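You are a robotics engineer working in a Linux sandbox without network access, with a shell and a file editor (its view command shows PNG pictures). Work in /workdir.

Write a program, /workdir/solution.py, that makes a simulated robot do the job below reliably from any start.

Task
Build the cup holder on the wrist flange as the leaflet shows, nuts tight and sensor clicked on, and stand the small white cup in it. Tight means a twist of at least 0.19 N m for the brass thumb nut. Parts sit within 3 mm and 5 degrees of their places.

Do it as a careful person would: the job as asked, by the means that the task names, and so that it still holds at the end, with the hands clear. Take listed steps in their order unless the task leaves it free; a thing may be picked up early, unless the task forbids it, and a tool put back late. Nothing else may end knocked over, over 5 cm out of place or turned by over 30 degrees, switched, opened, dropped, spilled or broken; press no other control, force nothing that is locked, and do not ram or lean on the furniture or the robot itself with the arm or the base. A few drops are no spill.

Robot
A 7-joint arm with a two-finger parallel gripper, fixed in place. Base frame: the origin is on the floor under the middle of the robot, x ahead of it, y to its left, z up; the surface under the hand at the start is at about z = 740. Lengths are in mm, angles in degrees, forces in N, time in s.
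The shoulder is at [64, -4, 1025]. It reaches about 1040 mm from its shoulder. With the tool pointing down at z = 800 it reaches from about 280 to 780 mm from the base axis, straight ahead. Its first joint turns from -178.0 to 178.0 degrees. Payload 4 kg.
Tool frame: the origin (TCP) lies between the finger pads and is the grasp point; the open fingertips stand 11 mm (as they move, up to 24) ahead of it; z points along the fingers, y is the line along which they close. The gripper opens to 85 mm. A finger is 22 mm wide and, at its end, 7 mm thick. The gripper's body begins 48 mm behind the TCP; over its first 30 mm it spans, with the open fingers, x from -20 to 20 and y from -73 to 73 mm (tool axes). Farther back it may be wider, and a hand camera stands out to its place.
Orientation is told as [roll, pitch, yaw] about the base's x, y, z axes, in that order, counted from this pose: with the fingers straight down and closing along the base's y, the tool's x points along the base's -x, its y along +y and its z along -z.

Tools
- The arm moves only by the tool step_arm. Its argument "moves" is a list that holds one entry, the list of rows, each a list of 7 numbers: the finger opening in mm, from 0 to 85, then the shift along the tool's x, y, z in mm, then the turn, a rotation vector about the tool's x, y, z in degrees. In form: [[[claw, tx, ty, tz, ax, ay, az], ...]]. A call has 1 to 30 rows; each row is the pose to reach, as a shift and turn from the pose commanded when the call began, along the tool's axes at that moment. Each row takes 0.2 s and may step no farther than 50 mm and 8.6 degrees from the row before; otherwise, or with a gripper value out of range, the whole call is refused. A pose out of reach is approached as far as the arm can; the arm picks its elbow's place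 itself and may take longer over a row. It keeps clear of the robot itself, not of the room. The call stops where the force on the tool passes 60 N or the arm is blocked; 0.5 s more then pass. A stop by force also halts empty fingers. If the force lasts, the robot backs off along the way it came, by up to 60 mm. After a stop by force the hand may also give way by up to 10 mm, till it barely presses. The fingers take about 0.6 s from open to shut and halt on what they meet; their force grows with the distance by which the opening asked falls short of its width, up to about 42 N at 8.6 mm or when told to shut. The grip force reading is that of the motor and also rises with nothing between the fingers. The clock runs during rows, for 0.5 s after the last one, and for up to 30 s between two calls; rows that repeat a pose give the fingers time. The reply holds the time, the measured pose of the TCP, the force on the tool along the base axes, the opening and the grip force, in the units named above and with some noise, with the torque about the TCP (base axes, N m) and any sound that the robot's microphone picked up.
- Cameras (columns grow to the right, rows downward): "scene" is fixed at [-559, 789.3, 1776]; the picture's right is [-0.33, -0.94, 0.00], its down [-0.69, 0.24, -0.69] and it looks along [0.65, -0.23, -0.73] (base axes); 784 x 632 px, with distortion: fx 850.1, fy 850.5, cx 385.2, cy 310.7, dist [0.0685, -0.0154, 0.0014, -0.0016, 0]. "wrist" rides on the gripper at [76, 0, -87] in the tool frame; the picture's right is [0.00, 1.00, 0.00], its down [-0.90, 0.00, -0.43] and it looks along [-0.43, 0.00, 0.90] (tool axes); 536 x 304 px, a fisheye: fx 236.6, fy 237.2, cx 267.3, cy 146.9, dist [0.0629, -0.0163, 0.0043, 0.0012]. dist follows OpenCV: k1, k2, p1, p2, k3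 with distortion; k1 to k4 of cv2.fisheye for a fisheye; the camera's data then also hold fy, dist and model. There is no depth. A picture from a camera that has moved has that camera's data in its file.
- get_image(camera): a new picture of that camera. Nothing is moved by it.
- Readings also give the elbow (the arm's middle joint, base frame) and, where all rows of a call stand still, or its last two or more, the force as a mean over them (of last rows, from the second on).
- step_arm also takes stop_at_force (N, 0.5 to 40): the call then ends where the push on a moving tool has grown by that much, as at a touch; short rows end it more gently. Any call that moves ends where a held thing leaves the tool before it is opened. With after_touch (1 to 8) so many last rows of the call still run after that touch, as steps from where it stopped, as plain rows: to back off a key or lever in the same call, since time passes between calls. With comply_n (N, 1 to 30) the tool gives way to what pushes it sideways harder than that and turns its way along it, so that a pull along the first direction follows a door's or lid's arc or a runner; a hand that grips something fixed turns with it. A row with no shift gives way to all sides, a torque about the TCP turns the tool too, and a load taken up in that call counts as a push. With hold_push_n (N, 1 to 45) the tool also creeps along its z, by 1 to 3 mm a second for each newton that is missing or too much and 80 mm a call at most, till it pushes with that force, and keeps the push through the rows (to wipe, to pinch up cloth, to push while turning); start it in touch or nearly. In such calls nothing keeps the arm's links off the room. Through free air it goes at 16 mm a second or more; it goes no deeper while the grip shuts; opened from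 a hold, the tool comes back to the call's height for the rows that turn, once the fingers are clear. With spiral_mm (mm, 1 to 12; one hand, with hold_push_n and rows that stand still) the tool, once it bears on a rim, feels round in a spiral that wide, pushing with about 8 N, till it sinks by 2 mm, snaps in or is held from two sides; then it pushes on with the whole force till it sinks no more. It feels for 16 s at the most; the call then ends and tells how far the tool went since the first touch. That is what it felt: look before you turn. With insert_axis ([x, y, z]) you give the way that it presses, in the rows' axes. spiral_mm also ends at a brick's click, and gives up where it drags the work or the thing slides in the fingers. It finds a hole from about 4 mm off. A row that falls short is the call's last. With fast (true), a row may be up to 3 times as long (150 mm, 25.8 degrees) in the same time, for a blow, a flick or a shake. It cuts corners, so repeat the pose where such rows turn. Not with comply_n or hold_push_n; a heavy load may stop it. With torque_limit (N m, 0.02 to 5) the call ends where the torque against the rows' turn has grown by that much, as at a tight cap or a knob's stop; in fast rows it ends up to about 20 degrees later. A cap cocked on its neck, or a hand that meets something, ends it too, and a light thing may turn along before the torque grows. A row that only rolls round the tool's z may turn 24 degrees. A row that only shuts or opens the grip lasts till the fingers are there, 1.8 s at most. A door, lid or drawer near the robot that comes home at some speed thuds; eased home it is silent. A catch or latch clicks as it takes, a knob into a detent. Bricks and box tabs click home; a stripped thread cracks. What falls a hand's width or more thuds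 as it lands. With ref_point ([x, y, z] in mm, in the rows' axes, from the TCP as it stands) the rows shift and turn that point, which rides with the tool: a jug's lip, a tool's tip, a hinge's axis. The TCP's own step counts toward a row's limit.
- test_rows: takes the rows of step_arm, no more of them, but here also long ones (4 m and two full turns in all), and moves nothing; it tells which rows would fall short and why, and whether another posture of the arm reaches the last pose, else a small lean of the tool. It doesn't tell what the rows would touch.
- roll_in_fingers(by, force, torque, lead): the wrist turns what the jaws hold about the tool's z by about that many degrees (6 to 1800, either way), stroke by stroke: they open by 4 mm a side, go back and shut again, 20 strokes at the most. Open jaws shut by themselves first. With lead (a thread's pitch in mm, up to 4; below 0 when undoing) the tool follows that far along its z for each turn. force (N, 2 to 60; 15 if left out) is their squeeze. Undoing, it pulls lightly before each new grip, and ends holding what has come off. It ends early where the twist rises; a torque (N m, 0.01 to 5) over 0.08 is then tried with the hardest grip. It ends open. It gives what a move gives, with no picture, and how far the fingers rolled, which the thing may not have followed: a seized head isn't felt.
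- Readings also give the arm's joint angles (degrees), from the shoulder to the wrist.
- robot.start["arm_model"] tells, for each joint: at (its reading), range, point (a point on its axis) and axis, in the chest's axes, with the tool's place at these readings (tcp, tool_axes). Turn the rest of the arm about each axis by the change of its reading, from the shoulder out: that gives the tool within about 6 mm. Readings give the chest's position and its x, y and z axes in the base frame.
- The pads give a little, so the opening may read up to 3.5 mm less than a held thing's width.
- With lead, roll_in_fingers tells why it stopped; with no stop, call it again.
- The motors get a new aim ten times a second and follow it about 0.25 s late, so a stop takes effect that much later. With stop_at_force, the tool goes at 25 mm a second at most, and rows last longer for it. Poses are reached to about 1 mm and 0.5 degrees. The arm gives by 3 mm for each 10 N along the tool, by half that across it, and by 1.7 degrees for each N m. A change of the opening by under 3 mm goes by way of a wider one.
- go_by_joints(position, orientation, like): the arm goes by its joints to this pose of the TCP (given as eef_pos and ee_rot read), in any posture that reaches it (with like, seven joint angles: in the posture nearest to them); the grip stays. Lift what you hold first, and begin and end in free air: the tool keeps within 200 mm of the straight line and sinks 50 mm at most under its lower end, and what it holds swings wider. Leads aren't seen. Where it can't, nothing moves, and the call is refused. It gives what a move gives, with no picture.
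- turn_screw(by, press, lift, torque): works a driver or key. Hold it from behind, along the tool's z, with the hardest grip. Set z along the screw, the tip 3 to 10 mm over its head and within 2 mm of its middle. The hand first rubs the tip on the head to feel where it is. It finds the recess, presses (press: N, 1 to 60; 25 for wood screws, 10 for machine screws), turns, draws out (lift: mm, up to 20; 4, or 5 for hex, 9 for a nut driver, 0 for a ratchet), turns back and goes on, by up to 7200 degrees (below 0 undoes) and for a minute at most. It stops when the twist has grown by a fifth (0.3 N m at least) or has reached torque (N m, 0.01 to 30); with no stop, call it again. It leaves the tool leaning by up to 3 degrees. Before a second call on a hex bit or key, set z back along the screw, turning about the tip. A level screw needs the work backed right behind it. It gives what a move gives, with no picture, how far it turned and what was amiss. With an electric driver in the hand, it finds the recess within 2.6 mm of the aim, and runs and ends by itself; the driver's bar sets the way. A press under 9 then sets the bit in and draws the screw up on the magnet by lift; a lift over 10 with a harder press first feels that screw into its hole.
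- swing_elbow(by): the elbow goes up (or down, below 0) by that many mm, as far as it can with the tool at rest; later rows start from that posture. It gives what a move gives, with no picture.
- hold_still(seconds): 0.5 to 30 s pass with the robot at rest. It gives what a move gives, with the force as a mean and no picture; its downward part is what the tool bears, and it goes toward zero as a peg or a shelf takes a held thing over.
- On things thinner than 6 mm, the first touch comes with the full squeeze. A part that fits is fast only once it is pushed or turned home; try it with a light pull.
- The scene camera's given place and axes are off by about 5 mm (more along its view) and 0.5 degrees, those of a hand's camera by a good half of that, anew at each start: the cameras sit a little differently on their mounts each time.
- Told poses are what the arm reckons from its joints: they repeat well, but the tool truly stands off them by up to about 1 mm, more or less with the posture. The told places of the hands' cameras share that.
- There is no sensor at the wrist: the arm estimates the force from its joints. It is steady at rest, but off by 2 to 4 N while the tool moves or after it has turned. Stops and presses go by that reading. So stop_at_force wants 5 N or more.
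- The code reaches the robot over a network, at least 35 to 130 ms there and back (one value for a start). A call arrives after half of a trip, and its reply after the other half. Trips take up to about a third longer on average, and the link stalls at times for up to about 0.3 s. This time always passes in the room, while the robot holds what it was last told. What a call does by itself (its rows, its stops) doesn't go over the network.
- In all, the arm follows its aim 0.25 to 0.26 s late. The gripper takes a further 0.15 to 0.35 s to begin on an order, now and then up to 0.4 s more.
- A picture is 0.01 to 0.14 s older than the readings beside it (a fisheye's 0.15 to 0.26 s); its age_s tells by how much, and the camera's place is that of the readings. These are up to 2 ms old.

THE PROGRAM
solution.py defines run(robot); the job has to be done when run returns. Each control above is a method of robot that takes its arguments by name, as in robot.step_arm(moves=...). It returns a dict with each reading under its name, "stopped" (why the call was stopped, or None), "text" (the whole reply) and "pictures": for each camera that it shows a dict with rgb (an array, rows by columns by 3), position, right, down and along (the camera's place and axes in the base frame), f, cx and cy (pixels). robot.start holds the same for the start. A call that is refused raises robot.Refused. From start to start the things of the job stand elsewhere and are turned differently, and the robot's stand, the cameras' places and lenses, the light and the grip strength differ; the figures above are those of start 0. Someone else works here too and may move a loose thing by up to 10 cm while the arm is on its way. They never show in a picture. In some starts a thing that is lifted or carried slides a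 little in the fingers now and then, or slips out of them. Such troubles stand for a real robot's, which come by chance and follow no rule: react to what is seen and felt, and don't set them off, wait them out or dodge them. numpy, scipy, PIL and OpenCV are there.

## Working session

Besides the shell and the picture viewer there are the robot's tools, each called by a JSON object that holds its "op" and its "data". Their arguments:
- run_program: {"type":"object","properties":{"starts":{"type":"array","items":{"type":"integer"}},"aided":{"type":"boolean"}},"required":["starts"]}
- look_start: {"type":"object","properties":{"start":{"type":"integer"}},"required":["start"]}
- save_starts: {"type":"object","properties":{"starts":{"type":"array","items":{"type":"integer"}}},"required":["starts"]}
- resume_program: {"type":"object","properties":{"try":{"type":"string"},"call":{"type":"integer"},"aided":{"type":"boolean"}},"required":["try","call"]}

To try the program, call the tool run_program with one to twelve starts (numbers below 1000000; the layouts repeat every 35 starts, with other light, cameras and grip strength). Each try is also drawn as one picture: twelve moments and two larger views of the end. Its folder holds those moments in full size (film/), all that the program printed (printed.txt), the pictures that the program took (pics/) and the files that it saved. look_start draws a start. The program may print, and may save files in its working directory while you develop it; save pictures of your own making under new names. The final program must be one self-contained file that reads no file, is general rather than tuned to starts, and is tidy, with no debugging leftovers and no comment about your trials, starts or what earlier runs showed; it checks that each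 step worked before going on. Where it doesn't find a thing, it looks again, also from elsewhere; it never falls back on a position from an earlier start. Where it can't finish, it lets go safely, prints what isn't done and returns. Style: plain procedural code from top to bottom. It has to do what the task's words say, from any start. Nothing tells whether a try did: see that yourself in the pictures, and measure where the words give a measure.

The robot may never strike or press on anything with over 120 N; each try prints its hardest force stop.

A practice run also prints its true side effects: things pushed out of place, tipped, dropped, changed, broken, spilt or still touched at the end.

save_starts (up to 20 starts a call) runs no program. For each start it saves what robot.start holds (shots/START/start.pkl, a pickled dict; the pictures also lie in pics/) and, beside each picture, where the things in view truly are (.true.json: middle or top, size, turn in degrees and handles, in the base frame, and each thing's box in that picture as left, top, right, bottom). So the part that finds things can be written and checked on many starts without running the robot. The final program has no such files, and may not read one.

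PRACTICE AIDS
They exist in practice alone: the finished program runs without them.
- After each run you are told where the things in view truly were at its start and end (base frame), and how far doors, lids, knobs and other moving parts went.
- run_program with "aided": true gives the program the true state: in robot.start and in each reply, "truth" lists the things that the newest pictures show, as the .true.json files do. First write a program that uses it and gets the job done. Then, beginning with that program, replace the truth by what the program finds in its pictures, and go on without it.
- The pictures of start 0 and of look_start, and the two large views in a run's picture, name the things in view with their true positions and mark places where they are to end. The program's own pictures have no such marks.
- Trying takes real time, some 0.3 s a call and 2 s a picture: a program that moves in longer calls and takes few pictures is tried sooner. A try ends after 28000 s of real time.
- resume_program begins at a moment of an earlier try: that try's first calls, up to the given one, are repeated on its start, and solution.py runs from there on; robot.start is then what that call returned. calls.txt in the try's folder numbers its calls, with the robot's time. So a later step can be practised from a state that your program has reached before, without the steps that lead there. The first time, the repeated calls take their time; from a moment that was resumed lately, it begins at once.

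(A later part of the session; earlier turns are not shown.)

{"op": "run_program", "data": {"starts": [36,37,38,43,44,47,49,54,57,63,65,66], "aided": true}}

```text
start 36: the program ran to its end; ended at 28 s after 29 calls; force stops 0; side effects: none; picture: runs/011_start36/film.png
truly, at the start (base frame, mm): brass centring pin middle [248.0, 264.0, 760.0], turned 103.0 degrees; black spacer plate middle [165.0, 565.0, 746.0], turned 132.0 degrees; beige ring arm middle [33.0, 729.0, 750.0], turned 31.0 degrees; blue ring liner middle [371.0, 241.0, 752.0], turned -55.0 degrees; small white vanilla cup middle [406.0, 500.0, 781.0], turned 34.0 degrees; brass thumb nut middle [-36.0, 510.0, 747.0], turned 170.0 degrees; brass thumb nut middle [262.0, 520.0, 747.0], turned -103.0 degrees; orange cup sensor middle [167.0, 394.0, 751.0], turned 135.0 degrees
truly, at the end (base frame, mm): brass centring pin middle [248.0, 264.0, 760.0], turned 103.0 degrees; black spacer plate middle [165.0, 565.0, 746.0], turned 132.0 degrees; beige ring arm middle [33.0, 729.0, 750.0], turned 31.0 degrees; blue ring liner middle [371.0, 241.0, 752.0], turned -55.0 degrees; small white vanilla cup middle [406.0, 500.0, 781.0], turned 34.0 degrees; brass thumb nut middle [-36.0, 510.0, 747.0], turned 170.0 degrees; brass thumb nut middle [262.0, 520.0, 747.0], turned -103.0 degrees; steel pin block middle [85.0, 467.0, 748.0], turned -45.0 degrees
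1798005208.3707612
[343.40819784 478.95540374 740.        ] 54.359700130871225 30.20709607823918
go 2.9 [474.6, 156.3, 1069.8] [0.1, 12.0, -71.7] F [-2.4, 4.6, -0.8] T [-0.77, -0.11, -0.19] w 85.2 0.0 j7 98.8 []
go 4.0 [496.7, 54.5, 1070.0] [0.0, 12.1, -83.7] F [-2.0, 4.7, -2.2] T [-0.87, -0.12, -0.1] w 85.2 0.0 j7 101.7 []
go 5.4 [537.5, -52.7, 1060.1] [-0.2, 12.0, -95.4] F [-2.2, 6.0, -3.9] T [-1.08, -0.22, -0.16] w 85.2 0.0 j7 105.0 []
go 8.2 [532.5, 88.6, 1059.6] [-0.2, 11.8, -80.4] F [-1.2, 4.7, -1.7] T [-0.75, -0.12, -0.04] w 85.2 0.0 j7 100.6 []
go 10.9 [491.9, 223.5, 1060.6] [0.1, 11.6, -65.6] F [-1.7, 3.5, -2.6] T [-0.63, -0.2, -0.16] w 85.2 0.0 j7 96.7 []
go 13.6 [417.8, 342.8, 1060.1] [0.0, 12.1, -50.9] F [-0.5, 1.6, -1.1] T [-0.52, 0.04, -0.09] w 85.2 0.0 j7 93.5 []
go 16.4 [313.9, 438.4, 1060.3] [0.0, 12.0, -35.3] F [-0.3, 2.4, -1.1] T [-0.42, 0.02, -0.05] w 85.2 0.0 j7 90.1 []
go 19.1 [189.8, 506.5, 1059.8] [0.1, 11.6, -20.6] F [0.2, 2.5, -2.3] T [-0.42, 0.23, 0.09] w 85.2 0.1 j7 87.0 []
go 21.8 [52.7, 537.8, 1060.8] [-0.1, 12.0, -5.6] F [-0.5, -0.2, -1.9] T [-0.05, -0.04, 0.07] w 85.2 0.0 j7 84.4 []
go 24.6 [-88.5, 532.4, 1059.4] [-0.2, 12.0, 9.2] F [0.3, -0.7, -1.5] T [0.14, 0.08, 0.13] w 85.2 0.1 j7 82.9 []
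go 27.3 [-222.3, 491.0, 1058.6] [0.1, 11.6, 24.6] F [0.3, -1.0, -2.6] T [0.09, 0.09, 0.08] w 85.2 0.0 j7 81.7 []
1798005263.4069571

start 37: the program ran to its end; ended at 28 s after 29 calls; force stops 0; side effects: none; picture: runs/011_start37/film.png
truly, at the start (base frame, mm): brass centring pin middle [360.0, 172.0, 760.0], turned -179.0 degrees; black spacer plate middle [377.0, 590.0, 746.0], turned 123.0 degrees; beige ring arm middle [187.0, 637.0, 750.0], turned -116.0 degrees; blue ring liner middle [220.0, 399.0, 752.0], turned -14.0 degrees; small white vanilla cup middle [452.0, 410.0, 781.0], turned 1.0 degrees; brass thumb nut middle [467.0, 294.0, 747.0], turned -36.0 degrees; brass thumb nut middle [613.0, 280.0, 747.0], turned 152.0 degrees; orange cup sensor middle [355.0, 285.0, 751.0], turned 15.0 degrees; steel pin block middle [156.0, 467.0, 748.0], turned -45.0 degrees
truly, at the end (base frame, mm): brass centring pin middle [360.0, 172.0, 760.0], turned -179.0 degrees; black spacer plate middle [377.0, 590.0, 746.0], turned 123.0 degrees; beige ring arm middle [187.0, 637.0, 750.0], turned -116.0 degrees; blue ring liner middle [220.0, 399.0, 752.0], turned -14.0 degrees; small white vanilla cup middle [452.0, 410.0, 781.0], turned 1.0 degrees; brass thumb nut middle [467.0, 294.0, 747.0], turned -36.0 degrees; brass thumb nut middle [613.0, 280.0, 747.0], turned 152.0 degrees; orange cup sensor middle [355.0, 285.0, 751.0], turned 15.0 degrees
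1798005258.3703067
[441.48971963 300.65962617 740.        ] 34.255317767981666 67.46914359085928
go 1.7 [117.7, 486.3, 1070.1] [0.1, 11.9, -13.4] F [0.6, 1.8, 0.8] T [-0.21, 0.24, 0.08] w 85.2 0.0 j7 91.7 []
go 2.9 [40.8, 498.4, 1069.9] [0.1, 12.0, -4.8] F [0.9, -0.3, 0.6] T [0.17, 0.17, -0.1] w 85.2 0.0 j7 90.3 []
go 4.8 [-39.3, 537.8, 1061.2] [-0.1, 12.3, 4.2] F [0.3, 2.3, 1.3] T [-0.24, 0.12, -0.04] w 85.2 0.2 j7 89.2 []
go 8.1 [99.2, 531.6, 1059.4] [0.0, 11.9, -10.7] F [1.9, 1.9, 1.6] T [-0.28, 0.19, 0.14] w 85.2 0.0 j7 91.0 []
go 10.8 [234.3, 486.3, 1060.9] [0.1, 12.0, -25.8] F [0.1, 1.9, 0.6] T [-0.32, 0.06, 0.14] w 85.2 0.0 j7 93.7 []
go 13.4 [353.3, 409.5, 1059.2] [-0.1, 12.2, -40.6] F [0.2, 1.7, 0.9] T [-0.3, 0.03, 0.22] w 85.2 0.1 j7 96.5 []
go 16.1 [446.1, 303.8, 1059.9] [0.0, 12.3, -55.8] F [1.4, 2.5, -0.5] T [-0.4, 0.32, 0.36] w 85.2 0.2 j7 99.9 []
go 18.8 [509.2, 177.6, 1060.2] [-0.3, 11.9, -70.8] F [0.5, 1.2, -1.1] T [-0.24, 0.32, 0.39] w 85.2 0.1 j7 103.5 []
go 21.4 [538.6, 40.0, 1059.6] [0.0, 12.3, -85.9] F [-1.9, 2.3, -1.9] T [-0.42, -0.05, 0.32] w 85.2 0.1 j7 107.7 []
go 24.0 [530.6, -101.3, 1060.0] [0.0, 12.1, -100.7] F [-0.3, 1.1, -1.3] T [-0.27, 0.15, 0.38] w 85.2 0.1 j7 111.5 []
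go 26.7 [486.7, -234.9, 1060.2] [-0.1, 12.1, -115.9] F [-0.9, 0.4, -2.2] T [0.01, 0.0, 0.58] w 85.2 0.1 j7 114.8 []
1798005301.0405734

start 38: the program ran to its end; ended at 24 s after 29 calls; force stops 0; side effects: none; picture: runs/011_start38/film.png
truly, at the start (base frame, mm): brass centring pin middle [-9.0, 636.0, 760.0], turned 20.0 degrees; black spacer plate middle [-142.0, 711.0, 746.0], turned 119.0 degrees; beige ring arm middle [83.0, 743.0, 750.0], turned 103.0 degrees; blue ring liner middle [155.0, 402.0, 752.0], turned 130.0 degrees; small white vanilla cup middle [353.0, 607.0, 781.0], turned 66.0 degrees; brass thumb nut middle [358.0, 406.0, 747.0], turned -9.0 degrees; brass thumb nut middle [476.0, 213.0, 747.0], turned 70.0 degrees; orange cup sensor middle [137.0, 525.0, 751.0], turned -98.0 degrees; steel pin block middle [14.0, 537.0, 748.0], turned -45.0 degrees
truly, at the end (base frame, mm): brass centring pin middle [-9.0, 636.0, 760.0], turned 20.0 degrees; black spacer plate middle [-142.0, 711.0, 746.0], turned 119.0 degrees; beige ring arm middle [83.0, 743.0, 750.0], turned 103.0 degrees; blue ring liner middle [155.0, 402.0, 752.0], turned 130.0 degrees; small white vanilla cup middle [353.0, 607.0, 781.0], turned 66.0 degrees; brass thumb nut middle [358.0, 406.0, 747.0], turned -9.0 degrees; brass thumb nut middle [476.0, 213.0, 747.0], turned 70.0 degrees; orange cup sensor middle [137.0, 525.0, 751.0], turned -98.0 degrees
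1798005084.011798
[201.31387856 561.3216233  740.        ] 70.27000079546487 90.67045192348549
go 1.0 [-27.7, 398.0, 1079.4] [-0.2, 2.3, 2.5] F [-0.3, 1.1, -0.5] T [-0.07, -0.23, -0.12] w 85.2 0.1 j7 81.6 ["out of reach, approached as far as the arm can: row 2 (row 2: the arm would meet the robot's body; short by 32.0 mm and 4.0 degrees)"]
go 1.7 [-27.4, 397.9, 1079.4] [-0.2, 2.3, 2.5] F [0.0, 1.5, -0.7] T [-0.13, -0.13, -0.11] w 85.2 0.1 j7 81.7 ["out of reach, approached as far as the arm can: row 1 (row 1: the arm would meet the robot's body; short by 34.0 mm and 4.0 degrees)"]
go 2.5 [-27.4, 397.9, 1079.5] [-0.2, 2.3, 2.5] F [0.2, 0.8, -0.6] T [-0.07, -0.1, -0.08] w 85.2 0.0 j7 81.7 ["out of reach, approached as far as the arm can: row 1 (row 1: the arm would meet the robot's body; short by 32.0 mm and 4.0 degrees)"]
go 4.4 [-27.4, 397.9, 1079.4] [-0.2, 2.3, 2.5] F [0.0, 0.8, 0.2] T [-0.07, -0.11, -0.14] w 85.2 0.0 j7 81.7 ["out of reach, approached as far as the arm can: row 1 (row 1: the arm would meet the robot's body; short by 32.0 mm and 4.0 degrees)"]
go 6.3 [-27.4, 397.9, 1079.4] [-0.2, 2.3, 2.5] F [-0.6, 0.9, -0.1] T [-0.12, -0.21, -0.19] w 85.2 0.0 j7 81.7 ["out of reach, approached as far as the arm can: row 1 (row 1: the arm would meet the robot's body; short by 30.0 mm and 2.0 degrees)"]
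go 9.0 [43.9, 538.4, 1059.5] [-0.1, 12.2, -4.4] F [-0.4, 1.4, 0.7] T [-0.2, -0.16, -0.02] w 85.2 0.0 j7 90.9 []
go 11.7 [181.9, 508.4, 1059.9] [0.0, 12.4, -19.6] F [-1.1, -0.2, -1.2] T [0.02, -0.19, 0.02] w 85.2 0.1 j7 93.3 []
go 14.3 [307.3, 443.2, 1060.9] [-0.2, 12.0, -34.9] F [-2.3, 0.0, 0.7] T [-0.03, -0.33, 0.05] w 85.2 0.1 j7 95.8 []
go 17.0 [413.2, 348.5, 1059.6] [0.1, 12.2, -50.0] F [-1.7, -0.8, 0.4] T [0.04, -0.4, -0.17] w 85.2 0.0 j7 98.9 []
go 19.7 [488.6, 230.2, 1060.7] [0.2, 12.3, -64.4] F [-2.7, 0.5, 0.8] T [-0.22, -0.67, -0.05] w 85.2 0.0 j7 102.9 []
go 22.4 [531.1, 96.1, 1060.8] [-0.1, 12.1, -79.9] F [-2.7, 0.0, 1.6] T [0.02, -0.53, -0.02] w 85.2 0.1 j7 106.2 []
1798005126.8916023

start 43: the program ran to its end; ended at 22 s after 29 calls; force stops 0; side effects: none; picture: runs/011_start43/film.png
truly, at the start (base frame, mm): brass centring pin middle [608.0, 158.0, 760.0], turned 75.0 degrees; black spacer plate middle [421.0, 506.0, 746.0], turned -88.0 degrees; beige ring arm middle [670.0, 458.0, 750.0], turned 122.0 degrees; blue ring liner middle [389.0, 49.0, 752.0], turned -112.0 degrees; small white vanilla cup middle [586.0, 38.0, 781.0], turned 122.0 degrees; brass thumb nut middle [317.0, 33.0, 747.0], turned -91.0 degrees; brass thumb nut middle [411.0, 230.0, 747.0], turned -91.0 degrees; orange cup sensor middle [563.0, -163.0, 751.0], turned 114.0 degrees
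truly, at the end (base frame, mm): brass centring pin middle [608.0, 158.0, 760.0], turned 75.0 degrees; black spacer plate middle [421.0, 506.0, 746.0], turned -88.0 degrees; beige ring arm middle [670.0, 458.0, 750.0], turned 122.0 degrees; blue ring liner middle [389.0, 49.0, 752.0], turned -112.0 degrees; small white vanilla cup middle [586.0, 38.0, 781.0], turned 122.0 degrees; brass thumb nut middle [317.0, 33.0, 747.0], turned -91.0 degrees; brass thumb nut middle [411.0, 230.0, 747.0], turned -91.0 degrees; orange cup sensor middle [563.0, -163.0, 751.0], turned 114.0 degrees; steel pin block middle [340.0, 320.0, 748.0], turned -90.0 degrees
 0.02] w 85.3 0.0 j7 -175.6 ['out of reach, approached as far as the arm can: row 1 (row 1: joint 6, 7 at its end (1 is at the shoulder); short by 10.0 mm and 7.0 degrees)']
go 4.4 [444.7, -254.1, 1065.6] [3.5, 7.6, -78.3] F [1.3, -0.4, 2.0] T [0.26, 0.31, -0.03] w 85.3 0.0 j7 -175.8 ['out of reach, approached as far as the arm can: row 1 (row 1: joint 6, 7 at its end (1 is at the shoulder); short by 17.0 mm and 7.0 degrees)']
go 6.2 [443.8, -254.7, 1066.0] [3.4, 7.6, -78.3] F [1.8, -0.4, 1.6] T [0.27, 0.41, 0.01] w 85.3 0.1 j7 -175.3 ['out of reach, approached as far as the arm can: row 1 (row 1: joint 6, 7 at its end (1 is at the shoulder); short by 5.0 mm and 7.0 degrees)']
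go 8.1 [444.2, -253.2, 1064.6] [3.4, 7.6, -78.8] F [2.3, -0.3, 1.1] T [0.21, 0.46, 0.05] w 85.3 0.1 j7 -175.7 ['out of reach, approached as far as the arm can: row 1 (row 1: joint 6, 7 at its end (1 is at the shoulder); short by 31.0 mm and 7.0 degrees)']
go 10.0 [444.8, -248.7, 1064.1] [3.5, 7.6, -78.8] F [2.1, 0.4, 1.4] T [0.22, 0.25, 0.02] w 85.3 0.3 j7 -175.9 ['out of reach, approached as far as the arm can: row 1 (row 1: joint 6, 7 at its end (1 is at the shoulder); short by 28.0 mm and 2.0 degrees)']
go 11.8 [448.1, -227.9, 1062.0] [3.9, 7.8, -78.2] F [0.0, 0.3, 1.8] T [0.17, -0.02, -0.06] w 85.3 0.1 j7 -175.4 ['out of reach, approached as far as the arm can: row 1 (row 1: joint 6, 7 at its end (1 is at the shoulder); short by 11.0 mm and 1.0 degrees)']
go 13.9 [448.8, -169.2, 1060.7] [3.7, 7.5, -75.8] F [0.1, 0.1, 0.9] T [0.11, -0.02, -0.14] w 85.3 0.0 j7 -175.6 ['out of reach, approached as far as the arm can: row 2 (row 2: joint 6, 7 at its end (1 is at the shoulder); short by 12.0 mm and 0.0 degrees)']
go 16.2 [437.0, -79.5, 1059.3] [3.0, 7.9, -70.7] F [0.2, -0.2, 0.8] T [0.23, 0.12, 0.01] w 85.3 0.0 j7 -175.3 ['out of reach, approached as far as the arm can: row 3 (row 3: joint 6, 7 at its end (1 is at the shoulder); short by 12.0 mm and 1.0 degrees)']
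go 18.5 [410.9, 3.9, 1058.3] [2.6, 8.4, -64.3] F [0.6, -1.0, 0.0] T [0.31, 0.06, 0.01] w 85.3 0.1 j7 -175.4 ['out of reach, approached as far as the arm can: row 3 (row 3: joint 6, 7 at its end (1 is at the shoulder); short by 12.0 mm and 1.0 degrees)']
go 20.8 [379.5, 63.4, 1057.3] [2.5, 8.5, -58.0] F [-1.0, -0.6, 0.9] T [0.08, -0.07, -0.09] w 85.3 0.0 j7 -175.1 ['out of reach, approached as far as the arm can: row 3 (row 3: joint 6, 7 at its end (1 is at the shoulder); short by 35.0 mm and 3.0 degrees)']
1798005208.904713

start 44: the program ran to its end; ended at 26 s after 29 calls; force stops 0; side effects: none; picture: runs/011_start44/film.png
truly, at the start (base frame, mm): brass centring pin middle [104.0, 651.0, 760.0], turned 156.0 degrees; black spacer plate middle [87.0, 535.0, 746.0], turned -130.0 degrees; beige ring arm middle [250.0, 587.0, 750.0], turned 143.0 degrees; blue ring liner middle [372.0, 165.0, 752.0], turned 32.0 degrees; small white vanilla cup middle [492.0, 361.0, 781.0], turned 91.0 degrees; brass thumb nut middle [263.0, 329.0, 747.0], turned 86.0 degrees; brass thumb nut middle [429.0, 495.0, 747.0], turned 52.0 degrees; orange cup sensor middle [147.0, 350.0, 751.0], turned -61.0 degrees; steel pin block middle [120.0, 431.0, 748.0], turned -45.0 degrees
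truly, at the end (base frame, mm): brass centring pin middle [104.0, 651.0, 760.0], turned 156.0 degrees; black spacer plate middle [87.0, 535.0, 746.0], turned -130.0 degrees; beige ring arm middle [250.0, 587.0, 750.0], turned 143.0 degrees; blue ring liner middle [372.0, 165.0, 752.0], turned 32.0 degrees; small white vanilla cup middle [492.0, 361.0, 781.0], turned 91.0 degrees; brass thumb nut middle [263.0, 329.0, 747.0], turned 86.0 degrees; brass thumb nut middle [429.0, 495.0, 747.0], turned 52.0 degrees; orange cup sensor middle [147.0, 350.0, 751.0], turned -61.0 degrees
1798005082.6828895
[414.66924868 373.23477181 740.        ] 41.98968942294559 84.7848911756316
go 1.4 [-4.1, 500.9, 1069.7] [-0.3, 12.1, 0.4] F [0.3, -0.1, 1.3] T [0.19, -0.05, -0.01] w 85.3 0.0 j7 90.7 []
go 2.3 [-54.5, 495.8, 1070.1] [0.1, 12.0, 6.4] F [1.5, 0.4, 1.1] T [0.1, 0.32, -0.14] w 85.3 0.0 j7 90.6 []
go 3.3 [-112.4, 528.7, 1060.3] [-0.2, 11.7, 12.1] F [0.9, 1.6, 2.0] T [0.02, 0.03, -0.06] w 85.3 0.0 j7 88.9 []
go 6.0 [28.5, 538.8, 1060.5] [0.3, 12.4, -3.1] F [1.6, 0.0, 3.3] T [0.12, 0.19, 0.1] w 85.3 0.0 j7 91.2 []
go 8.6 [167.0, 514.0, 1060.2] [0.0, 11.7, -18.1] F [-0.4, 1.6, 1.8] T [0.03, -0.12, 0.12] w 85.3 0.0 j7 92.9 []
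go 11.3 [294.8, 453.1, 1060.4] [0.1, 12.4, -33.1] F [0.1, 0.8, 5.6] T [-0.06, -0.09, 0.23] w 85.3 0.1 j7 96.4 []
go 14.0 [401.9, 361.4, 1059.8] [0.0, 11.8, -48.0] F [0.5, 0.2, 4.7] T [-0.04, -0.12, 0.05] w 85.3 0.2 j7 99.7 []
go 16.6 [481.2, 244.3, 1059.8] [-0.1, 12.3, -62.9] F [-1.5, 1.2, 3.2] T [-0.23, -0.3, 0.05] w 85.3 0.0 j7 103.0 []
go 19.5 [528.0, 112.1, 1060.0] [0.3, 12.0, -78.0] F [-0.1, 1.1, 7.0] T [-0.21, -0.13, 0.31] w 85.3 0.1 j7 106.3 []
go 22.1 [538.9, -28.1, 1059.6] [-0.3, 11.8, -93.4] F [1.8, 0.4, 6.3] T [-0.19, 0.25, 0.18] w 85.3 0.1 j7 109.7 []
go 24.8 [513.7, -166.8, 1059.4] [0.0, 12.3, -107.9] F [-1.3, -2.4, 5.7] T [0.39, -0.22, 0.15] w 85.3 0.0 j7 114.0 []
1798005127.5067515

start 47: the program ran to its end; ended at 29 s after 29 calls; force stops 0; side effects: none; picture: runs/011_start47/film.png
truly, at the start (base frame, mm): brass centring pin middle [129.0, 411.0, 760.0], turned 100.0 degrees; black spacer plate middle [126.0, 562.0, 746.0], turned -101.0 degrees; beige ring arm middle [337.0, 568.0, 750.0], turned -19.0 degrees; blue ring liner middle [564.0, 420.0, 752.0], turned -43.0 degrees; small white vanilla cup middle [562.0, 296.0, 781.0], turned 118.0 degrees; brass thumb nut middle [434.0, 108.0, 747.0], turned 77.0 degrees; brass thumb nut middle [116.0, 452.0, 747.0], turned 41.0 degrees; orange cup sensor middle [489.0, 402.0, 751.0], turned 116.0 degrees; steel pin block middle [191.0, 431.0, 748.0], turned -45.0 degrees
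truly, at the end (base frame, mm): brass centring pin middle [129.0, 411.0, 760.0], turned 100.0 degrees; black spacer plate middle [126.0, 562.0, 746.0], turned -101.0 degrees; beige ring arm middle [337.0, 568.0, 750.0], turned -19.0 degrees; blue ring liner middle [564.0, 420.0, 752.0], turned -43.0 degrees; small white vanilla cup middle [562.0, 296.0, 781.0], turned 118.0 degrees; brass thumb nut middle [434.0, 108.0, 747.0], turned 77.0 degrees; brass thumb nut middle [116.0, 452.0, 747.0], turned 41.0 degrees; orange cup sensor middle [489.0, 402.0, 751.0], turned 116.0 degrees
1798005157.4152014
[261.64522293 432.79187308 740.        ] 58.844853233015776 97.44257737934159
go 2.3 [-125.2, 484.1, 1071.0] [-0.2, 11.9, 14.6] F [-0.9, -0.2, -0.6] T [-0.14, -0.02, 0.08] w 85.2 0.0 j7 77.8 []
go 3.3 [-185.3, 464.2, 1069.0] [0.1, 12.0, 21.8] F [0.1, 0.4, 0.9] T [0.01, 0.14, 0.11] w 85.2 0.1 j7 77.1 []
go 4.5 [-260.3, 473.5, 1060.4] [-0.1, 12.0, 28.7] F [0.8, 0.4, -0.4] T [0.06, 0.26, 0.07] w 85.2 0.1 j7 77.1 []
go 8.0 [-130.2, 524.9, 1059.7] [0.0, 12.0, 13.8] F [1.6, -0.6, 1.3] T [-0.08, 0.28, 0.09] w 85.2 0.1 j7 77.2 []
go 10.7 [10.6, 538.9, 1059.3] [0.2, 12.1, -1.0] F [-0.4, 0.0, 0.0] T [-0.14, 0.08, -0.04] w 85.2 0.0 j7 79.2 []
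go 13.4 [150.5, 519.2, 1060.3] [-0.1, 12.1, -16.1] F [-0.3, 0.1, -0.2] T [-0.13, 0.25, 0.21] w 85.2 0.1 j7 80.9 []
go 16.1 [280.0, 461.1, 1060.8] [0.0, 12.0, -31.4] F [-0.2, -1.1, -0.2] T [0.09, 0.17, 0.37] w 85.2 0.1 j7 83.0 []
go 18.8 [389.8, 374.1, 1059.6] [0.1, 12.0, -46.0] F [-0.3, -0.1, -1.0] T [-0.07, 0.23, 0.18] w 85.2 0.0 j7 87.1 []
go 21.5 [472.5, 260.2, 1059.9] [-0.1, 12.3, -61.2] F [-0.2, -0.7, 1.6] T [-0.07, 0.2, 0.3] w 85.2 0.1 j7 90.4 []
go 25.0 [525.3, 130.1, 1060.5] [0.0, 12.1, -76.2] F [-0.3, -1.2, -0.4] T [0.05, 0.05, 0.08] w 85.2 0.0 j7 93.9 []
go 27.7 [539.4, -11.6, 1059.8] [-0.3, 12.1, -91.5] F [-0.3, -1.3, -0.4] T [0.19, 0.28, 0.2] w 85.2 0.0 j7 98.1 []
1798005207.4156475

start 49: the program ran to its end; ended at 28 s after 29 calls; force stops 0; side effects: none; picture: runs/011_start49/film.png
truly, at the start (base frame, mm): brass centring pin middle [212.0, 374.0, 760.0], turned -50.0 degrees; black spacer plate middle [187.0, 587.0, 746.0], turned -66.0 degrees; beige ring arm middle [269.0, 675.0, 750.0], turned 132.0 degrees; blue ring liner middle [485.0, 487.0, 752.0], turned -147.0 degrees; small white vanilla cup middle [323.0, 336.0, 781.0], turned 23.0 degrees; brass thumb nut middle [352.0, 262.0, 747.0], turned 140.0 degrees; brass thumb nut middle [252.0, 510.0, 747.0], turned -89.0 degrees; orange cup sensor middle [260.0, 449.0, 751.0], turned -3.0 degrees; steel pin block middle [120.0, 502.0, 748.0], turned -45.0 degrees
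truly, at the end (base frame, mm): brass centring pin middle [212.0, 374.0, 760.0], turned -50.0 degrees; black spacer plate middle [187.0, 587.0, 746.0], turned -66.0 degrees; blue ring liner middle [485.0, 487.0, 752.0], turned -147.0 degrees; small white vanilla cup middle [323.0, 336.0, 781.0], turned 23.0 degrees; brass thumb nut middle [352.0, 262.0, 747.0], turned 140.0 degrees; brass thumb nut middle [252.0, 510.0, 747.0], turned -89.0 degrees; orange cup sensor middle [260.0, 449.0, 751.0], turned -3.0 degrees
1798005256.498645
[234.30702439 576.53687805 740.        ] 67.88296728064655 82.39051337917898
go 1.4 [-65.9, 494.8, 1070.2] [-0.2, 11.8, 7.6] F [-0.6, -0.9, 0.4] T [0.33, 0.02, -0.03] w 85.3 0.0 j7 89.5 []
go 2.8 [-193.7, 461.9, 1069.1] [0.1, 12.1, 22.7] F [-0.3, 0.4, 1.5] T [0.19, -0.12, 0.06] w 85.3 0.1 j7 82.3 []
go 4.4 [-330.7, 425.9, 1060.8] [-0.1, 11.9, 37.8] F [1.0, 0.3, 1.2] T [0.14, 0.19, -0.02] w 85.3 0.1 j7 76.3 []
go 7.2 [-210.3, 498.0, 1059.7] [0.1, 12.1, 23.1] F [1.3, 1.1, 1.8] T [0.04, 0.25, -0.01] w 85.3 0.0 j7 76.5 []
go 10.0 [-73.9, 534.3, 1060.4] [0.2, 12.3, 7.8] F [-1.5, 0.7, 2.2] T [0.0, -0.15, -0.02] w 85.3 0.1 j7 76.7 []
go 12.8 [67.2, 535.6, 1060.7] [0.0, 12.2, -7.2] F [-0.8, 1.2, 1.3] T [-0.05, -0.02, -0.17] w 85.3 0.2 j7 77.9 []
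go 15.6 [203.5, 499.9, 1059.9] [0.0, 12.2, -22.3] F [-1.8, 0.6, 1.0] T [-0.04, -0.06, -0.09] w 85.3 0.1 j7 79.8 []
go 18.3 [326.2, 430.6, 1060.9] [0.0, 11.7, -37.1] F [-2.8, 1.6, 2.2] T [-0.24, -0.24, -0.16] w 85.3 0.1 j7 82.4 []
go 21.1 [425.7, 331.7, 1059.9] [0.2, 12.3, -51.9] F [-2.9, 2.1, 2.2] T [-0.4, -0.12, -0.22] w 85.3 0.0 j7 86.9 []
go 23.9 [497.6, 209.2, 1060.7] [-0.2, 12.0, -67.3] F [-3.4, 1.0, 1.5] T [-0.22, -0.22, -0.29] w 85.3 0.0 j7 90.1 []
go 26.7 [534.5, 73.5, 1059.6] [-0.1, 12.0, -82.5] F [-3.8, 1.5, 1.1] T [-0.18, -0.22, -0.24] w 85.3 0.0 j7 93.6 []
1798005294.8433118

start 54: the program ran to its end; ended at 28 s after 29 calls; force stops 0; side effects: none; picture: runs/011_start54/film.png
truly, at the start (base frame, mm): brass centring pin middle [480.0, 373.0, 760.0], turned -115.0 degrees; black spacer plate middle [283.0, 469.0, 746.0], turned 100.0 degrees; beige ring arm middle [262.0, 679.0, 750.0], turned 122.0 degrees; blue ring liner middle [479.0, 153.0, 752.0], turned -131.0 degrees; small white vanilla cup middle [605.0, 363.0, 781.0], turned 44.0 degrees; brass thumb nut middle [541.0, 275.0, 747.0], turned 120.0 degrees; brass thumb nut middle [673.0, 191.0, 747.0], turned 8.0 degrees; orange cup sensor middle [451.0, 331.0, 751.0], turned 103.0 degrees; steel pin block middle [191.0, 431.0, 748.0], turned -45.0 degrees
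truly, at the end (base frame, mm): brass centring pin middle [480.0, 373.0, 760.0], turned -115.0 degrees; black spacer plate middle [283.0, 469.0, 746.0], turned 100.0 degrees; beige ring arm middle [262.0, 679.0, 750.0], turned 122.0 degrees; blue ring liner middle [479.0, 153.0, 752.0], turned -131.0 degrees; small white vanilla cup middle [605.0, 363.0, 781.0], turned 44.0 degrees; brass thumb nut middle [541.0, 275.0, 747.0], turned 120.0 degrees; brass thumb nut middle [673.0, 191.0, 747.0], turned 8.0 degrees; orange cup sensor middle [451.0, 331.0, 751.0], turned 103.0 degrees
1798005081.2409816
[409.77293451 538.99413388 740.        ] 52.75590940257477 66.18913592509438
go 1.7 [71.9, 494.5, 1069.6] [0.0, 12.0, -8.2] F [-0.5, 0.0, -1.0] T [0.12, 0.04, -0.03] w 85.2 0.1 j7 91.3 []
go 3.1 [-63.3, 495.8, 1070.5] [0.1, 11.9, 7.3] F [-0.6, 0.2, 0.0] T [-0.1, -0.01, 0.08] w 85.2 0.1 j7 89.1 []
go 4.7 [-209.1, 498.7, 1060.7] [-0.2, 11.8, 22.7] F [-0.4, -0.5, -0.9] T [-0.01, -0.02, 0.03] w 85.2 0.1 j7 83.8 []
go 7.4 [-72.3, 535.1, 1059.5] [-0.1, 12.4, 7.7] F [-0.7, 0.8, 0.9] T [-0.19, -0.06, -0.06] w 85.2 0.1 j7 84.9 []
go 10.1 [68.5, 534.9, 1060.6] [0.1, 12.1, -7.5] F [-0.9, 0.2, -0.3] T [0.03, -0.15, 0.09] w 85.2 0.1 j7 86.6 []
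go 13.0 [204.4, 500.0, 1060.0] [0.3, 12.0, -22.1] F [-1.0, 0.1, -1.4] T [0.1, -0.09, -0.16] w 85.2 0.1 j7 89.1 []
go 15.7 [326.8, 429.8, 1060.6] [-0.2, 12.1, -37.1] F [-0.7, -0.3, -1.0] T [0.15, -0.18, -0.11] w 85.2 0.0 j7 92.5 []
go 18.4 [427.4, 330.1, 1059.6] [-0.1, 12.3, -52.5] F [0.2, 1.2, -1.3] T [-0.05, -0.02, -0.23] w 85.2 0.1 j7 95.3 []
go 21.1 [497.4, 208.3, 1060.0] [0.1, 12.3, -67.0] F [1.3, 1.3, -0.7] T [0.04, -0.03, -0.17] w 85.2 0.1 j7 99.6 []
go 23.9 [535.2, 72.2, 1060.3] [0.1, 11.8, -82.4] F [0.9, 2.2, -0.6] T [-0.08, -0.07, -0.24] w 85.2 0.0 j7 102.9 []
go 26.6 [535.6, -68.0, 1059.6] [-0.3, 12.1, -97.4] F [1.8, 1.5, -1.5] T [0.03, 0.1, -0.22] w 85.2 0.1 j7 106.3 []
1798005135.5848985

start 57: the program ran to its end; ended at 29 s after 29 calls; force stops 0; side effects: none; picture: runs/011_start57/film.png
truly, at the start (base frame, mm): brass centring pin middle [112.0, 672.0, 760.0], turned 23.0 degrees; black spacer plate middle [98.0, 453.0, 746.0], turned 138.0 degrees; beige ring arm middle [-8.0, 837.0, 750.0], turned 64.0 degrees; blue ring liner middle [257.0, 240.0, 752.0], turned 14.0 degrees; small white vanilla cup middle [349.0, 478.0, 781.0], turned 57.0 degrees; brass thumb nut middle [363.0, 376.0, 747.0], turned -153.0 degrees; brass thumb nut middle [383.0, 574.0, 747.0], turned -127.0 degrees; orange cup sensor middle [300.0, 662.0, 751.0], turned -135.0 degrees
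truly, at the end (base frame, mm): brass centring pin middle [112.0, 672.0, 760.0], turned 23.0 degrees; black spacer plate middle [98.0, 453.0, 746.0], turned 138.0 degrees; beige ring arm middle [-8.0, 837.0, 750.0], turned 64.0 degrees; blue ring liner middle [257.0, 240.0, 752.0], turned 14.0 degrees; small white vanilla cup middle [349.0, 478.0, 781.0], turned 57.0 degrees; brass thumb nut middle [363.0, 376.0, 747.0], turned -153.0 degrees; brass thumb nut middle [383.0, 574.0, 747.0], turned -127.0 degrees; orange cup sensor middle [300.0, 662.0, 751.0], turned -135.0 degrees
1798005161.1830058
[218.74348566 544.10926106 740.        ] 68.09882468799117 41.13548978560537
go 2.1 [433.0, 250.4, 1070.2] [-0.3, 12.1, -60.3] F [-6.4, 0.4, 0.0] T [0.09, -1.13, 0.03] w 85.1 0.0 j7 98.9 []
go 4.1 [472.4, 164.4, 1070.1] [0.3, 12.1, -70.5] F [-5.4, 1.0, 0.2] T [-0.07, -0.99, -0.37] w 85.1 0.1 j7 102.8 []
go 5.4 [534.3, 76.3, 1059.9] [0.0, 12.2, -81.8] F [-5.7, 1.0, 0.4] T [-0.08, -1.28, -0.08] w 85.1 0.1 j7 105.0 []
go 8.8 [498.0, 210.7, 1059.7] [-0.1, 11.7, -67.3] F [-5.9, 0.7, 0.2] T [-0.04, -1.06, -0.1] w 85.1 0.1 j7 100.9 []
go 11.5 [424.5, 333.2, 1060.5] [0.1, 12.1, -51.8] F [-2.6, -0.7, -0.1] T [0.13, -0.76, -0.13] w 85.1 0.1 j7 98.0 []
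go 14.2 [323.7, 432.0, 1060.3] [-0.1, 11.9, -36.8] F [-2.7, -0.5, 0.4] T [0.03, -0.54, -0.2] w 85.1 0.0 j7 94.0 []
go 16.9 [201.2, 501.1, 1059.5] [-0.2, 11.9, -21.9] F [-1.5, -0.3, 0.5] T [0.15, -0.33, -0.05] w 85.1 0.0 j7 91.3 []
go 19.5 [65.1, 536.4, 1059.6] [0.1, 11.9, -7.1] F [0.3, 0.4, 0.4] T [-0.18, -0.2, 0.05] w 85.1 0.0 j7 88.9 []
go 22.2 [-76.0, 534.0, 1060.1] [0.0, 11.9, 8.3] F [2.5, -0.2, -0.6] T [-0.12, 0.25, 0.12] w 85.1 0.1 j7 86.7 []
go 25.0 [-212.0, 496.2, 1059.6] [0.0, 12.1, 23.2] F [2.5, -0.2, -0.7] T [-0.22, 0.49, -0.13] w 85.1 0.1 j7 83.7 []
go 27.7 [-332.9, 425.2, 1058.6] [-0.1, 11.5, 37.9] F [4.1, 0.9, 0.6] T [-0.46, 0.42, -0.17] w 85.1 0.0 j7 76.6 []
1798005215.0197399

start 63: the program ran to its end; ended at 28 s after 29 calls; force stops 0; side effects: none; picture: runs/011_start63/film.png
truly, at the start (base frame, mm): brass centring pin middle [143.0, 667.0, 760.0], turned 106.0 degrees; black spacer plate middle [45.0, 640.0, 746.0], turned 113.0 degrees; beige ring arm middle [234.0, 775.0, 750.0], turned -176.0 degrees; blue ring liner middle [224.0, 491.0, 752.0], turned 21.0 degrees; small white vanilla cup middle [422.0, 448.0, 781.0], turned -128.0 degrees; brass thumb nut middle [344.0, 470.0, 747.0], turned -71.0 degrees; brass thumb nut middle [548.0, 419.0, 747.0], turned -91.0 degrees; orange cup sensor middle [426.0, 596.0, 751.0], turned 118.0 degrees; steel pin block middle [156.0, 537.0, 748.0], turned -45.0 degrees
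truly, at the end (base frame, mm): brass centring pin middle [143.0, 667.0, 760.0], turned 106.0 degrees; black spacer plate middle [45.0, 640.0, 746.0], turned 113.0 degrees; beige ring arm middle [234.0, 775.0, 750.0], turned -176.0 degrees; blue ring liner middle [224.0, 491.0, 752.0], turned 21.0 degrees; small white vanilla cup middle [422.0, 448.0, 781.0], turned -128.0 degrees; brass thumb nut middle [344.0, 470.0, 747.0], turned -71.0 degrees; brass thumb nut middle [548.0, 419.0, 747.0], turned -91.0 degrees; orange cup sensor middle [426.0, 596.0, 751.0], turned 118.0 degrees
1798005129.8293447
[257.1969997  699.19249925 740.        ] 69.8040238761184 67.96321356354075
go 1.8 [331.1, 374.8, 1070.2] [-0.1, 12.3, -41.5] F [0.2, -3.2, -0.7] T [0.67, -0.28, -0.33] w 85.1 0.1 j7 98.4 []
go 3.3 [435.9, 244.3, 1069.9] [0.2, 12.0, -60.7] F [0.2, -0.8, 0.9] T [0.18, -0.09, -0.18] w 85.1 0.0 j7 102.2 []
go 5.1 [532.8, 91.3, 1060.9] [0.1, 12.0, -79.8] F [-0.6, -2.4, 0.9] T [0.27, -0.2, -0.18] w 85.1 0.1 j7 107.7 []
go 7.7 [489.5, 226.8, 1060.2] [0.0, 11.7, -65.1] F [1.3, -1.7, 0.7] T [0.43, -0.04, -0.09] w 85.1 0.1 j7 103.6 []
go 10.4 [414.4, 346.0, 1060.2] [0.0, 11.8, -50.4] F [-0.1, -2.0, 1.6] T [0.34, -0.24, -0.17] w 85.1 0.0 j7 100.0 []
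go 13.1 [311.3, 440.9, 1059.4] [0.0, 11.8, -34.9] F [-0.6, 0.1, 0.6] T [0.27, -0.14, -0.17] w 85.1 0.1 j7 96.7 []
go 15.7 [185.6, 506.5, 1060.6] [-0.1, 11.8, -20.2] F [0.9, 0.7, 0.0] T [0.1, -0.06, -0.04] w 85.1 0.0 j7 93.6 []
go 18.4 [48.2, 538.0, 1060.4] [-0.3, 12.3, -5.1] F [-0.3, -0.7, 0.3] T [0.19, -0.16, 0.02] w 85.1 0.1 j7 91.7 []
go 21.1 [-92.0, 532.6, 1059.6] [0.2, 11.5, 10.1] F [-0.4, 2.0, -1.2] T [-0.16, 0.0, 0.11] w 85.1 0.1 j7 89.8 []
go 23.8 [-227.2, 490.6, 1060.5] [0.0, 11.9, 24.8] F [-1.5, 1.5, -1.0] T [0.01, -0.24, 0.0] w 85.1 0.0 j7 82.4 []
go 26.4 [-345.8, 415.5, 1059.6] [-0.1, 12.0, 39.8] F [0.1, 2.0, -0.8] T [-0.03, 0.07, -0.13] w 85.1 0.1 j7 76.8 []
1798005175.7057998

start 65: the program ran to its end; ended at 30 s after 29 calls; force stops 0; side effects: none; picture: runs/011_start65/film.png
truly, at the start (base frame, mm): brass centring pin middle [229.0, 798.0, 760.0], turned 72.0 degrees; black spacer plate middle [146.0, 518.0, 746.0], turned 8.0 degrees; beige ring arm middle [334.0, 574.0, 750.0], turned 144.0 degrees; blue ring liner middle [640.0, 200.0, 752.0], turned -134.0 degrees; small white vanilla cup middle [754.0, 217.0, 781.0], turned -120.0 degrees; brass thumb nut middle [415.0, 226.0, 747.0], turned 68.0 degrees; brass thumb nut middle [512.0, 175.0, 747.0], turned -127.0 degrees; orange cup sensor middle [519.0, 370.0, 751.0], turned -10.0 degrees; steel pin block middle [191.0, 431.0, 748.0], turned -45.0 degrees
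truly, at the end (base frame, mm): brass centring pin middle [229.0, 798.0, 760.0], turned 72.0 degrees; black spacer plate middle [146.0, 518.0, 746.0], turned 8.0 degrees; beige ring arm middle [334.0, 574.0, 750.0], turned 144.0 degrees; blue ring liner middle [640.0, 200.0, 752.0], turned -134.0 degrees; small white vanilla cup middle [754.0, 217.0, 781.0], turned -120.0 degrees; brass thumb nut middle [415.0, 226.0, 747.0], turned 68.0 degrees; brass thumb nut middle [512.0, 175.0, 747.0], turned -127.0 degrees; orange cup sensor middle [519.0, 370.0, 751.0], turned -10.0 degrees
1798005044.349235
[467.73366187 597.59134193 740.        ] 51.949777611981915 50.40023526668966
go 2.3 [428.8, 256.2, 1069.6] [-0.1, 11.9, -59.1] F [-1.8, 1.1, -1.8] T [-0.16, 0.07, -0.22] w 85.3 0.0 j7 99.7 []
go 4.6 [490.0, 100.4, 1070.5] [0.1, 12.0, -78.6] F [-2.8, 1.2, -1.4] T [-0.18, -0.3, -0.3] w 85.3 0.0 j7 104.7 []
go 6.3 [535.2, -75.5, 1059.1] [-0.2, 12.1, -98.1] F [-1.7, 1.5, -2.8] T [-0.22, 0.06, -0.24] w 85.3 0.1 j7 110.0 []
go 9.8 [536.1, 63.5, 1060.5] [-0.1, 12.4, -83.0] F [-4.2, 1.8, -2.1] T [-0.19, -0.25, -0.29] w 85.3 0.2 j7 106.7 []
go 12.4 [500.9, 202.4, 1059.4] [0.2, 11.4, -68.2] F [-1.8, 0.9, -2.9] T [-0.07, -0.12, -0.11] w 85.3 0.2 j7 102.0 []
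go 15.1 [431.8, 324.4, 1060.5] [0.0, 12.0, -52.9] F [-1.1, -0.1, -1.4] T [0.05, -0.03, -0.04] w 85.3 0.0 j7 99.1 []
go 17.7 [332.2, 425.6, 1059.6] [-0.3, 11.7, -38.4] F [-1.6, 0.3, -1.7] T [0.03, -0.07, -0.17] w 85.3 0.0 j7 95.2 []
go 20.4 [210.5, 496.5, 1059.7] [-0.1, 11.9, -22.8] F [-1.4, 1.3, -0.1] T [-0.18, -0.12, -0.13] w 85.3 0.1 j7 93.1 []
go 23.8 [76.9, 535.8, 1059.9] [-0.1, 12.1, -8.2] F [-0.2, -0.5, -1.3] T [0.04, 0.03, -0.04] w 85.3 0.1 j7 89.8 []
go 26.4 [-66.3, 535.7, 1059.3] [-0.1, 11.6, 7.0] F [0.2, -0.8, 0.1] T [0.11, -0.09, -0.03] w 85.3 0.0 j7 87.8 []
go 29.1 [-202.1, 500.6, 1059.8] [0.1, 11.9, 22.2] F [0.7, 0.2, -0.2] T [0.01, 0.12, 0.14] w 85.3 0.1 j7 84.2 []
1798005099.7529557

start 66: the program ran to its end; ended at 26 s after 29 calls; force stops 0; side effects: none; picture: runs/011_start66/film.png
truly, at the start (base frame, mm): brass centring pin middle [507.0, 282.0, 760.0], turned -42.0 degrees; black spacer plate middle [710.0, 299.0, 746.0], turned -87.0 degrees; beige ring arm middle [541.0, 459.0, 750.0], turned -72.0 degrees; blue ring liner middle [819.0, 116.0, 752.0], turned -166.0 degrees; small white vanilla cup middle [837.0, -42.0, 781.0], turned -93.0 degrees; brass thumb nut middle [701.0, 73.0, 747.0], turned 167.0 degrees; brass thumb nut middle [581.0, 115.0, 747.0], turned 85.0 degrees; orange cup sensor middle [611.0, 319.0, 751.0], turned -75.0 degrees; steel pin block middle [438.0, 184.0, 748.0], turned -45.0 degrees
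truly, at the end (base frame, mm): brass centring pin middle [507.0, 282.0, 760.0], turned -42.0 degrees; black spacer plate middle [710.0, 299.0, 746.0], turned -87.0 degrees; beige ring arm middle [541.0, 459.0, 750.0], turned -72.0 degrees; blue ring liner middle [819.0, 116.0, 752.0], turned -166.0 degrees; small white vanilla cup middle [837.0, -42.0, 781.0], turned -93.0 degrees; brass thumb nut middle [701.0, 73.0, 747.0], turned 167.0 degrees; brass thumb nut middle [581.0, 115.0, 747.0], turned 85.0 degrees; orange cup sensor middle [611.0, 319.0, 751.0], turned -75.0 degrees
1798005209.890047
[609.90025349 316.22915082 740.        ] 27.406433398925543 62.694000371808414
go 1.2 [163.0, 472.8, 1069.9] [-0.1, 11.7, -18.9] F [-0.4, -0.7, -0.2] T [0.1, -0.17, 0.0] w 85.3 0.1 j7 91.6 []
go 2.3 [94.0, 491.1, 1069.7] [0.3, 12.3, -10.9] F [-0.8, -0.5, 1.0] T [0.19, -0.18, -0.01] w 85.3 0.1 j7 90.1 []
go 3.5 [24.3, 539.4, 1059.8] [0.0, 11.7, -2.6] F [-0.5, -0.5, 0.8] T [0.14, -0.23, -0.05] w 85.3 0.1 j7 88.5 []
go 6.2 [163.8, 515.1, 1059.9] [-0.2, 12.4, -17.9] F [-0.2, -0.1, 1.3] T [-0.08, -0.17, 0.05] w 85.3 0.0 j7 91.2 []
go 8.8 [290.8, 454.6, 1060.6] [-0.2, 12.2, -32.2] F [-0.9, -1.0, 1.3] T [-0.05, -0.4, 0.09] w 85.3 0.2 j7 93.9 []
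go 11.5 [399.3, 363.7, 1059.9] [-0.2, 12.1, -47.8] F [-0.1, -1.4, -0.9] T [0.02, 0.01, 0.06] w 85.3 0.0 j7 96.8 []
go 14.2 [479.0, 248.5, 1060.0] [0.2, 12.1, -62.6] F [-0.6, -0.8, 0.9] T [-0.23, -0.17, 0.27] w 85.3 0.1 j7 100.7 []
go 16.8 [527.3, 115.6, 1060.1] [0.1, 12.2, -77.8] F [-1.0, -1.3, 0.3] T [-0.08, -0.31, 0.23] w 85.3 0.1 j7 104.6 []
go 19.5 [539.9, -23.8, 1059.8] [-0.2, 12.1, -92.3] F [-0.5, -1.4, -1.5] T [-0.02, -0.25, 0.38] w 85.3 0.0 j7 108.0 []
go 22.1 [514.1, -163.4, 1060.3] [0.1, 12.2, -107.7] F [-1.8, -1.0, -0.2] T [-0.19, -0.3, 0.34] w 85.3 0.0 j7 111.5 []
go 24.8 [454.4, -291.2, 1060.1] [-0.1, 12.1, -122.5] F [-1.2, -1.6, -0.5] T [-0.06, -0.31, 0.45] w 85.3 0.2 j7 114.9 []
1798005268.9862168
```

```bash
cd /workdir; for d in runs/01[1-9]* runs/02*; do echo $d $(head -2 $d/printed.txt | cut -c1-120) $(tail -1 $d/printed.txt); done
```

```text
runs/011_start36 1798005208.3707612 [343.40819784 478.95540374 740. ] 54.359700130871225 30.20709607823918 1798005263.4069571
runs/011_start37 1798005258.3703067 [441.48971963 300.65962617 740. ] 34.255317767981666 67.46914359085928 1798005301.0405734
runs/011_start38 1798005084.011798 [201.31387856 561.3216233 740. ] 70.27000079546487 90.67045192348549 1798005126.8916023
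runs/011_start43 1798005166.381308 [569.55859704 140.27719889 740. ] 13.836064153285001 -24.83920013061522 1798005208.904713
runs/011_start44 1798005082.6828895 [414.66924868 373.23477181 740. ] 41.98968942294559 84.7848911756316 1798005127.5067515
runs/011_start47 1798005157.4152014 [261.64522293 432.79187308 740. ] 58.844853233015776 97.44257737934159 1798005207.4156475
runs/011_start49 1798005256.498645 [234.30702439 576.53687805 740. ] 67.88296728064655 82.39051337917898 1798005294.8433118
runs/011_start54 1798005081.2409816 [409.77293451 538.99413388 740. ] 52.75590940257477 66.18913592509438 1798005135.5848985
runs/011_start57 1798005161.1830058 [218.74348566 544.10926106 740. ] 68.09882468799117 41.13548978560537 1798005215.0197399
runs/011_start63 1798005129.8293447 [257.1969997 699.19249925 740. ] 69.8040238761184 67.96321356354075 1798005175.7057998
runs/011_start65 1798005044.349235 [467.73366187 597.59134193 740. ] 51.949777611981915 50.40023526668966 1798005099.7529557
runs/011_start66 1798005209.890047 [609.90025349 316.22915082 740. ] 27.406433398925543 62.694000371808414 1798005268.9862168
runs/02*head: cannot open 'runs/02*/printed.txt' for reading: No such file or directory
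tail: cannot open 'runs/02*/printed.txt' for reading: No such file or directory
```

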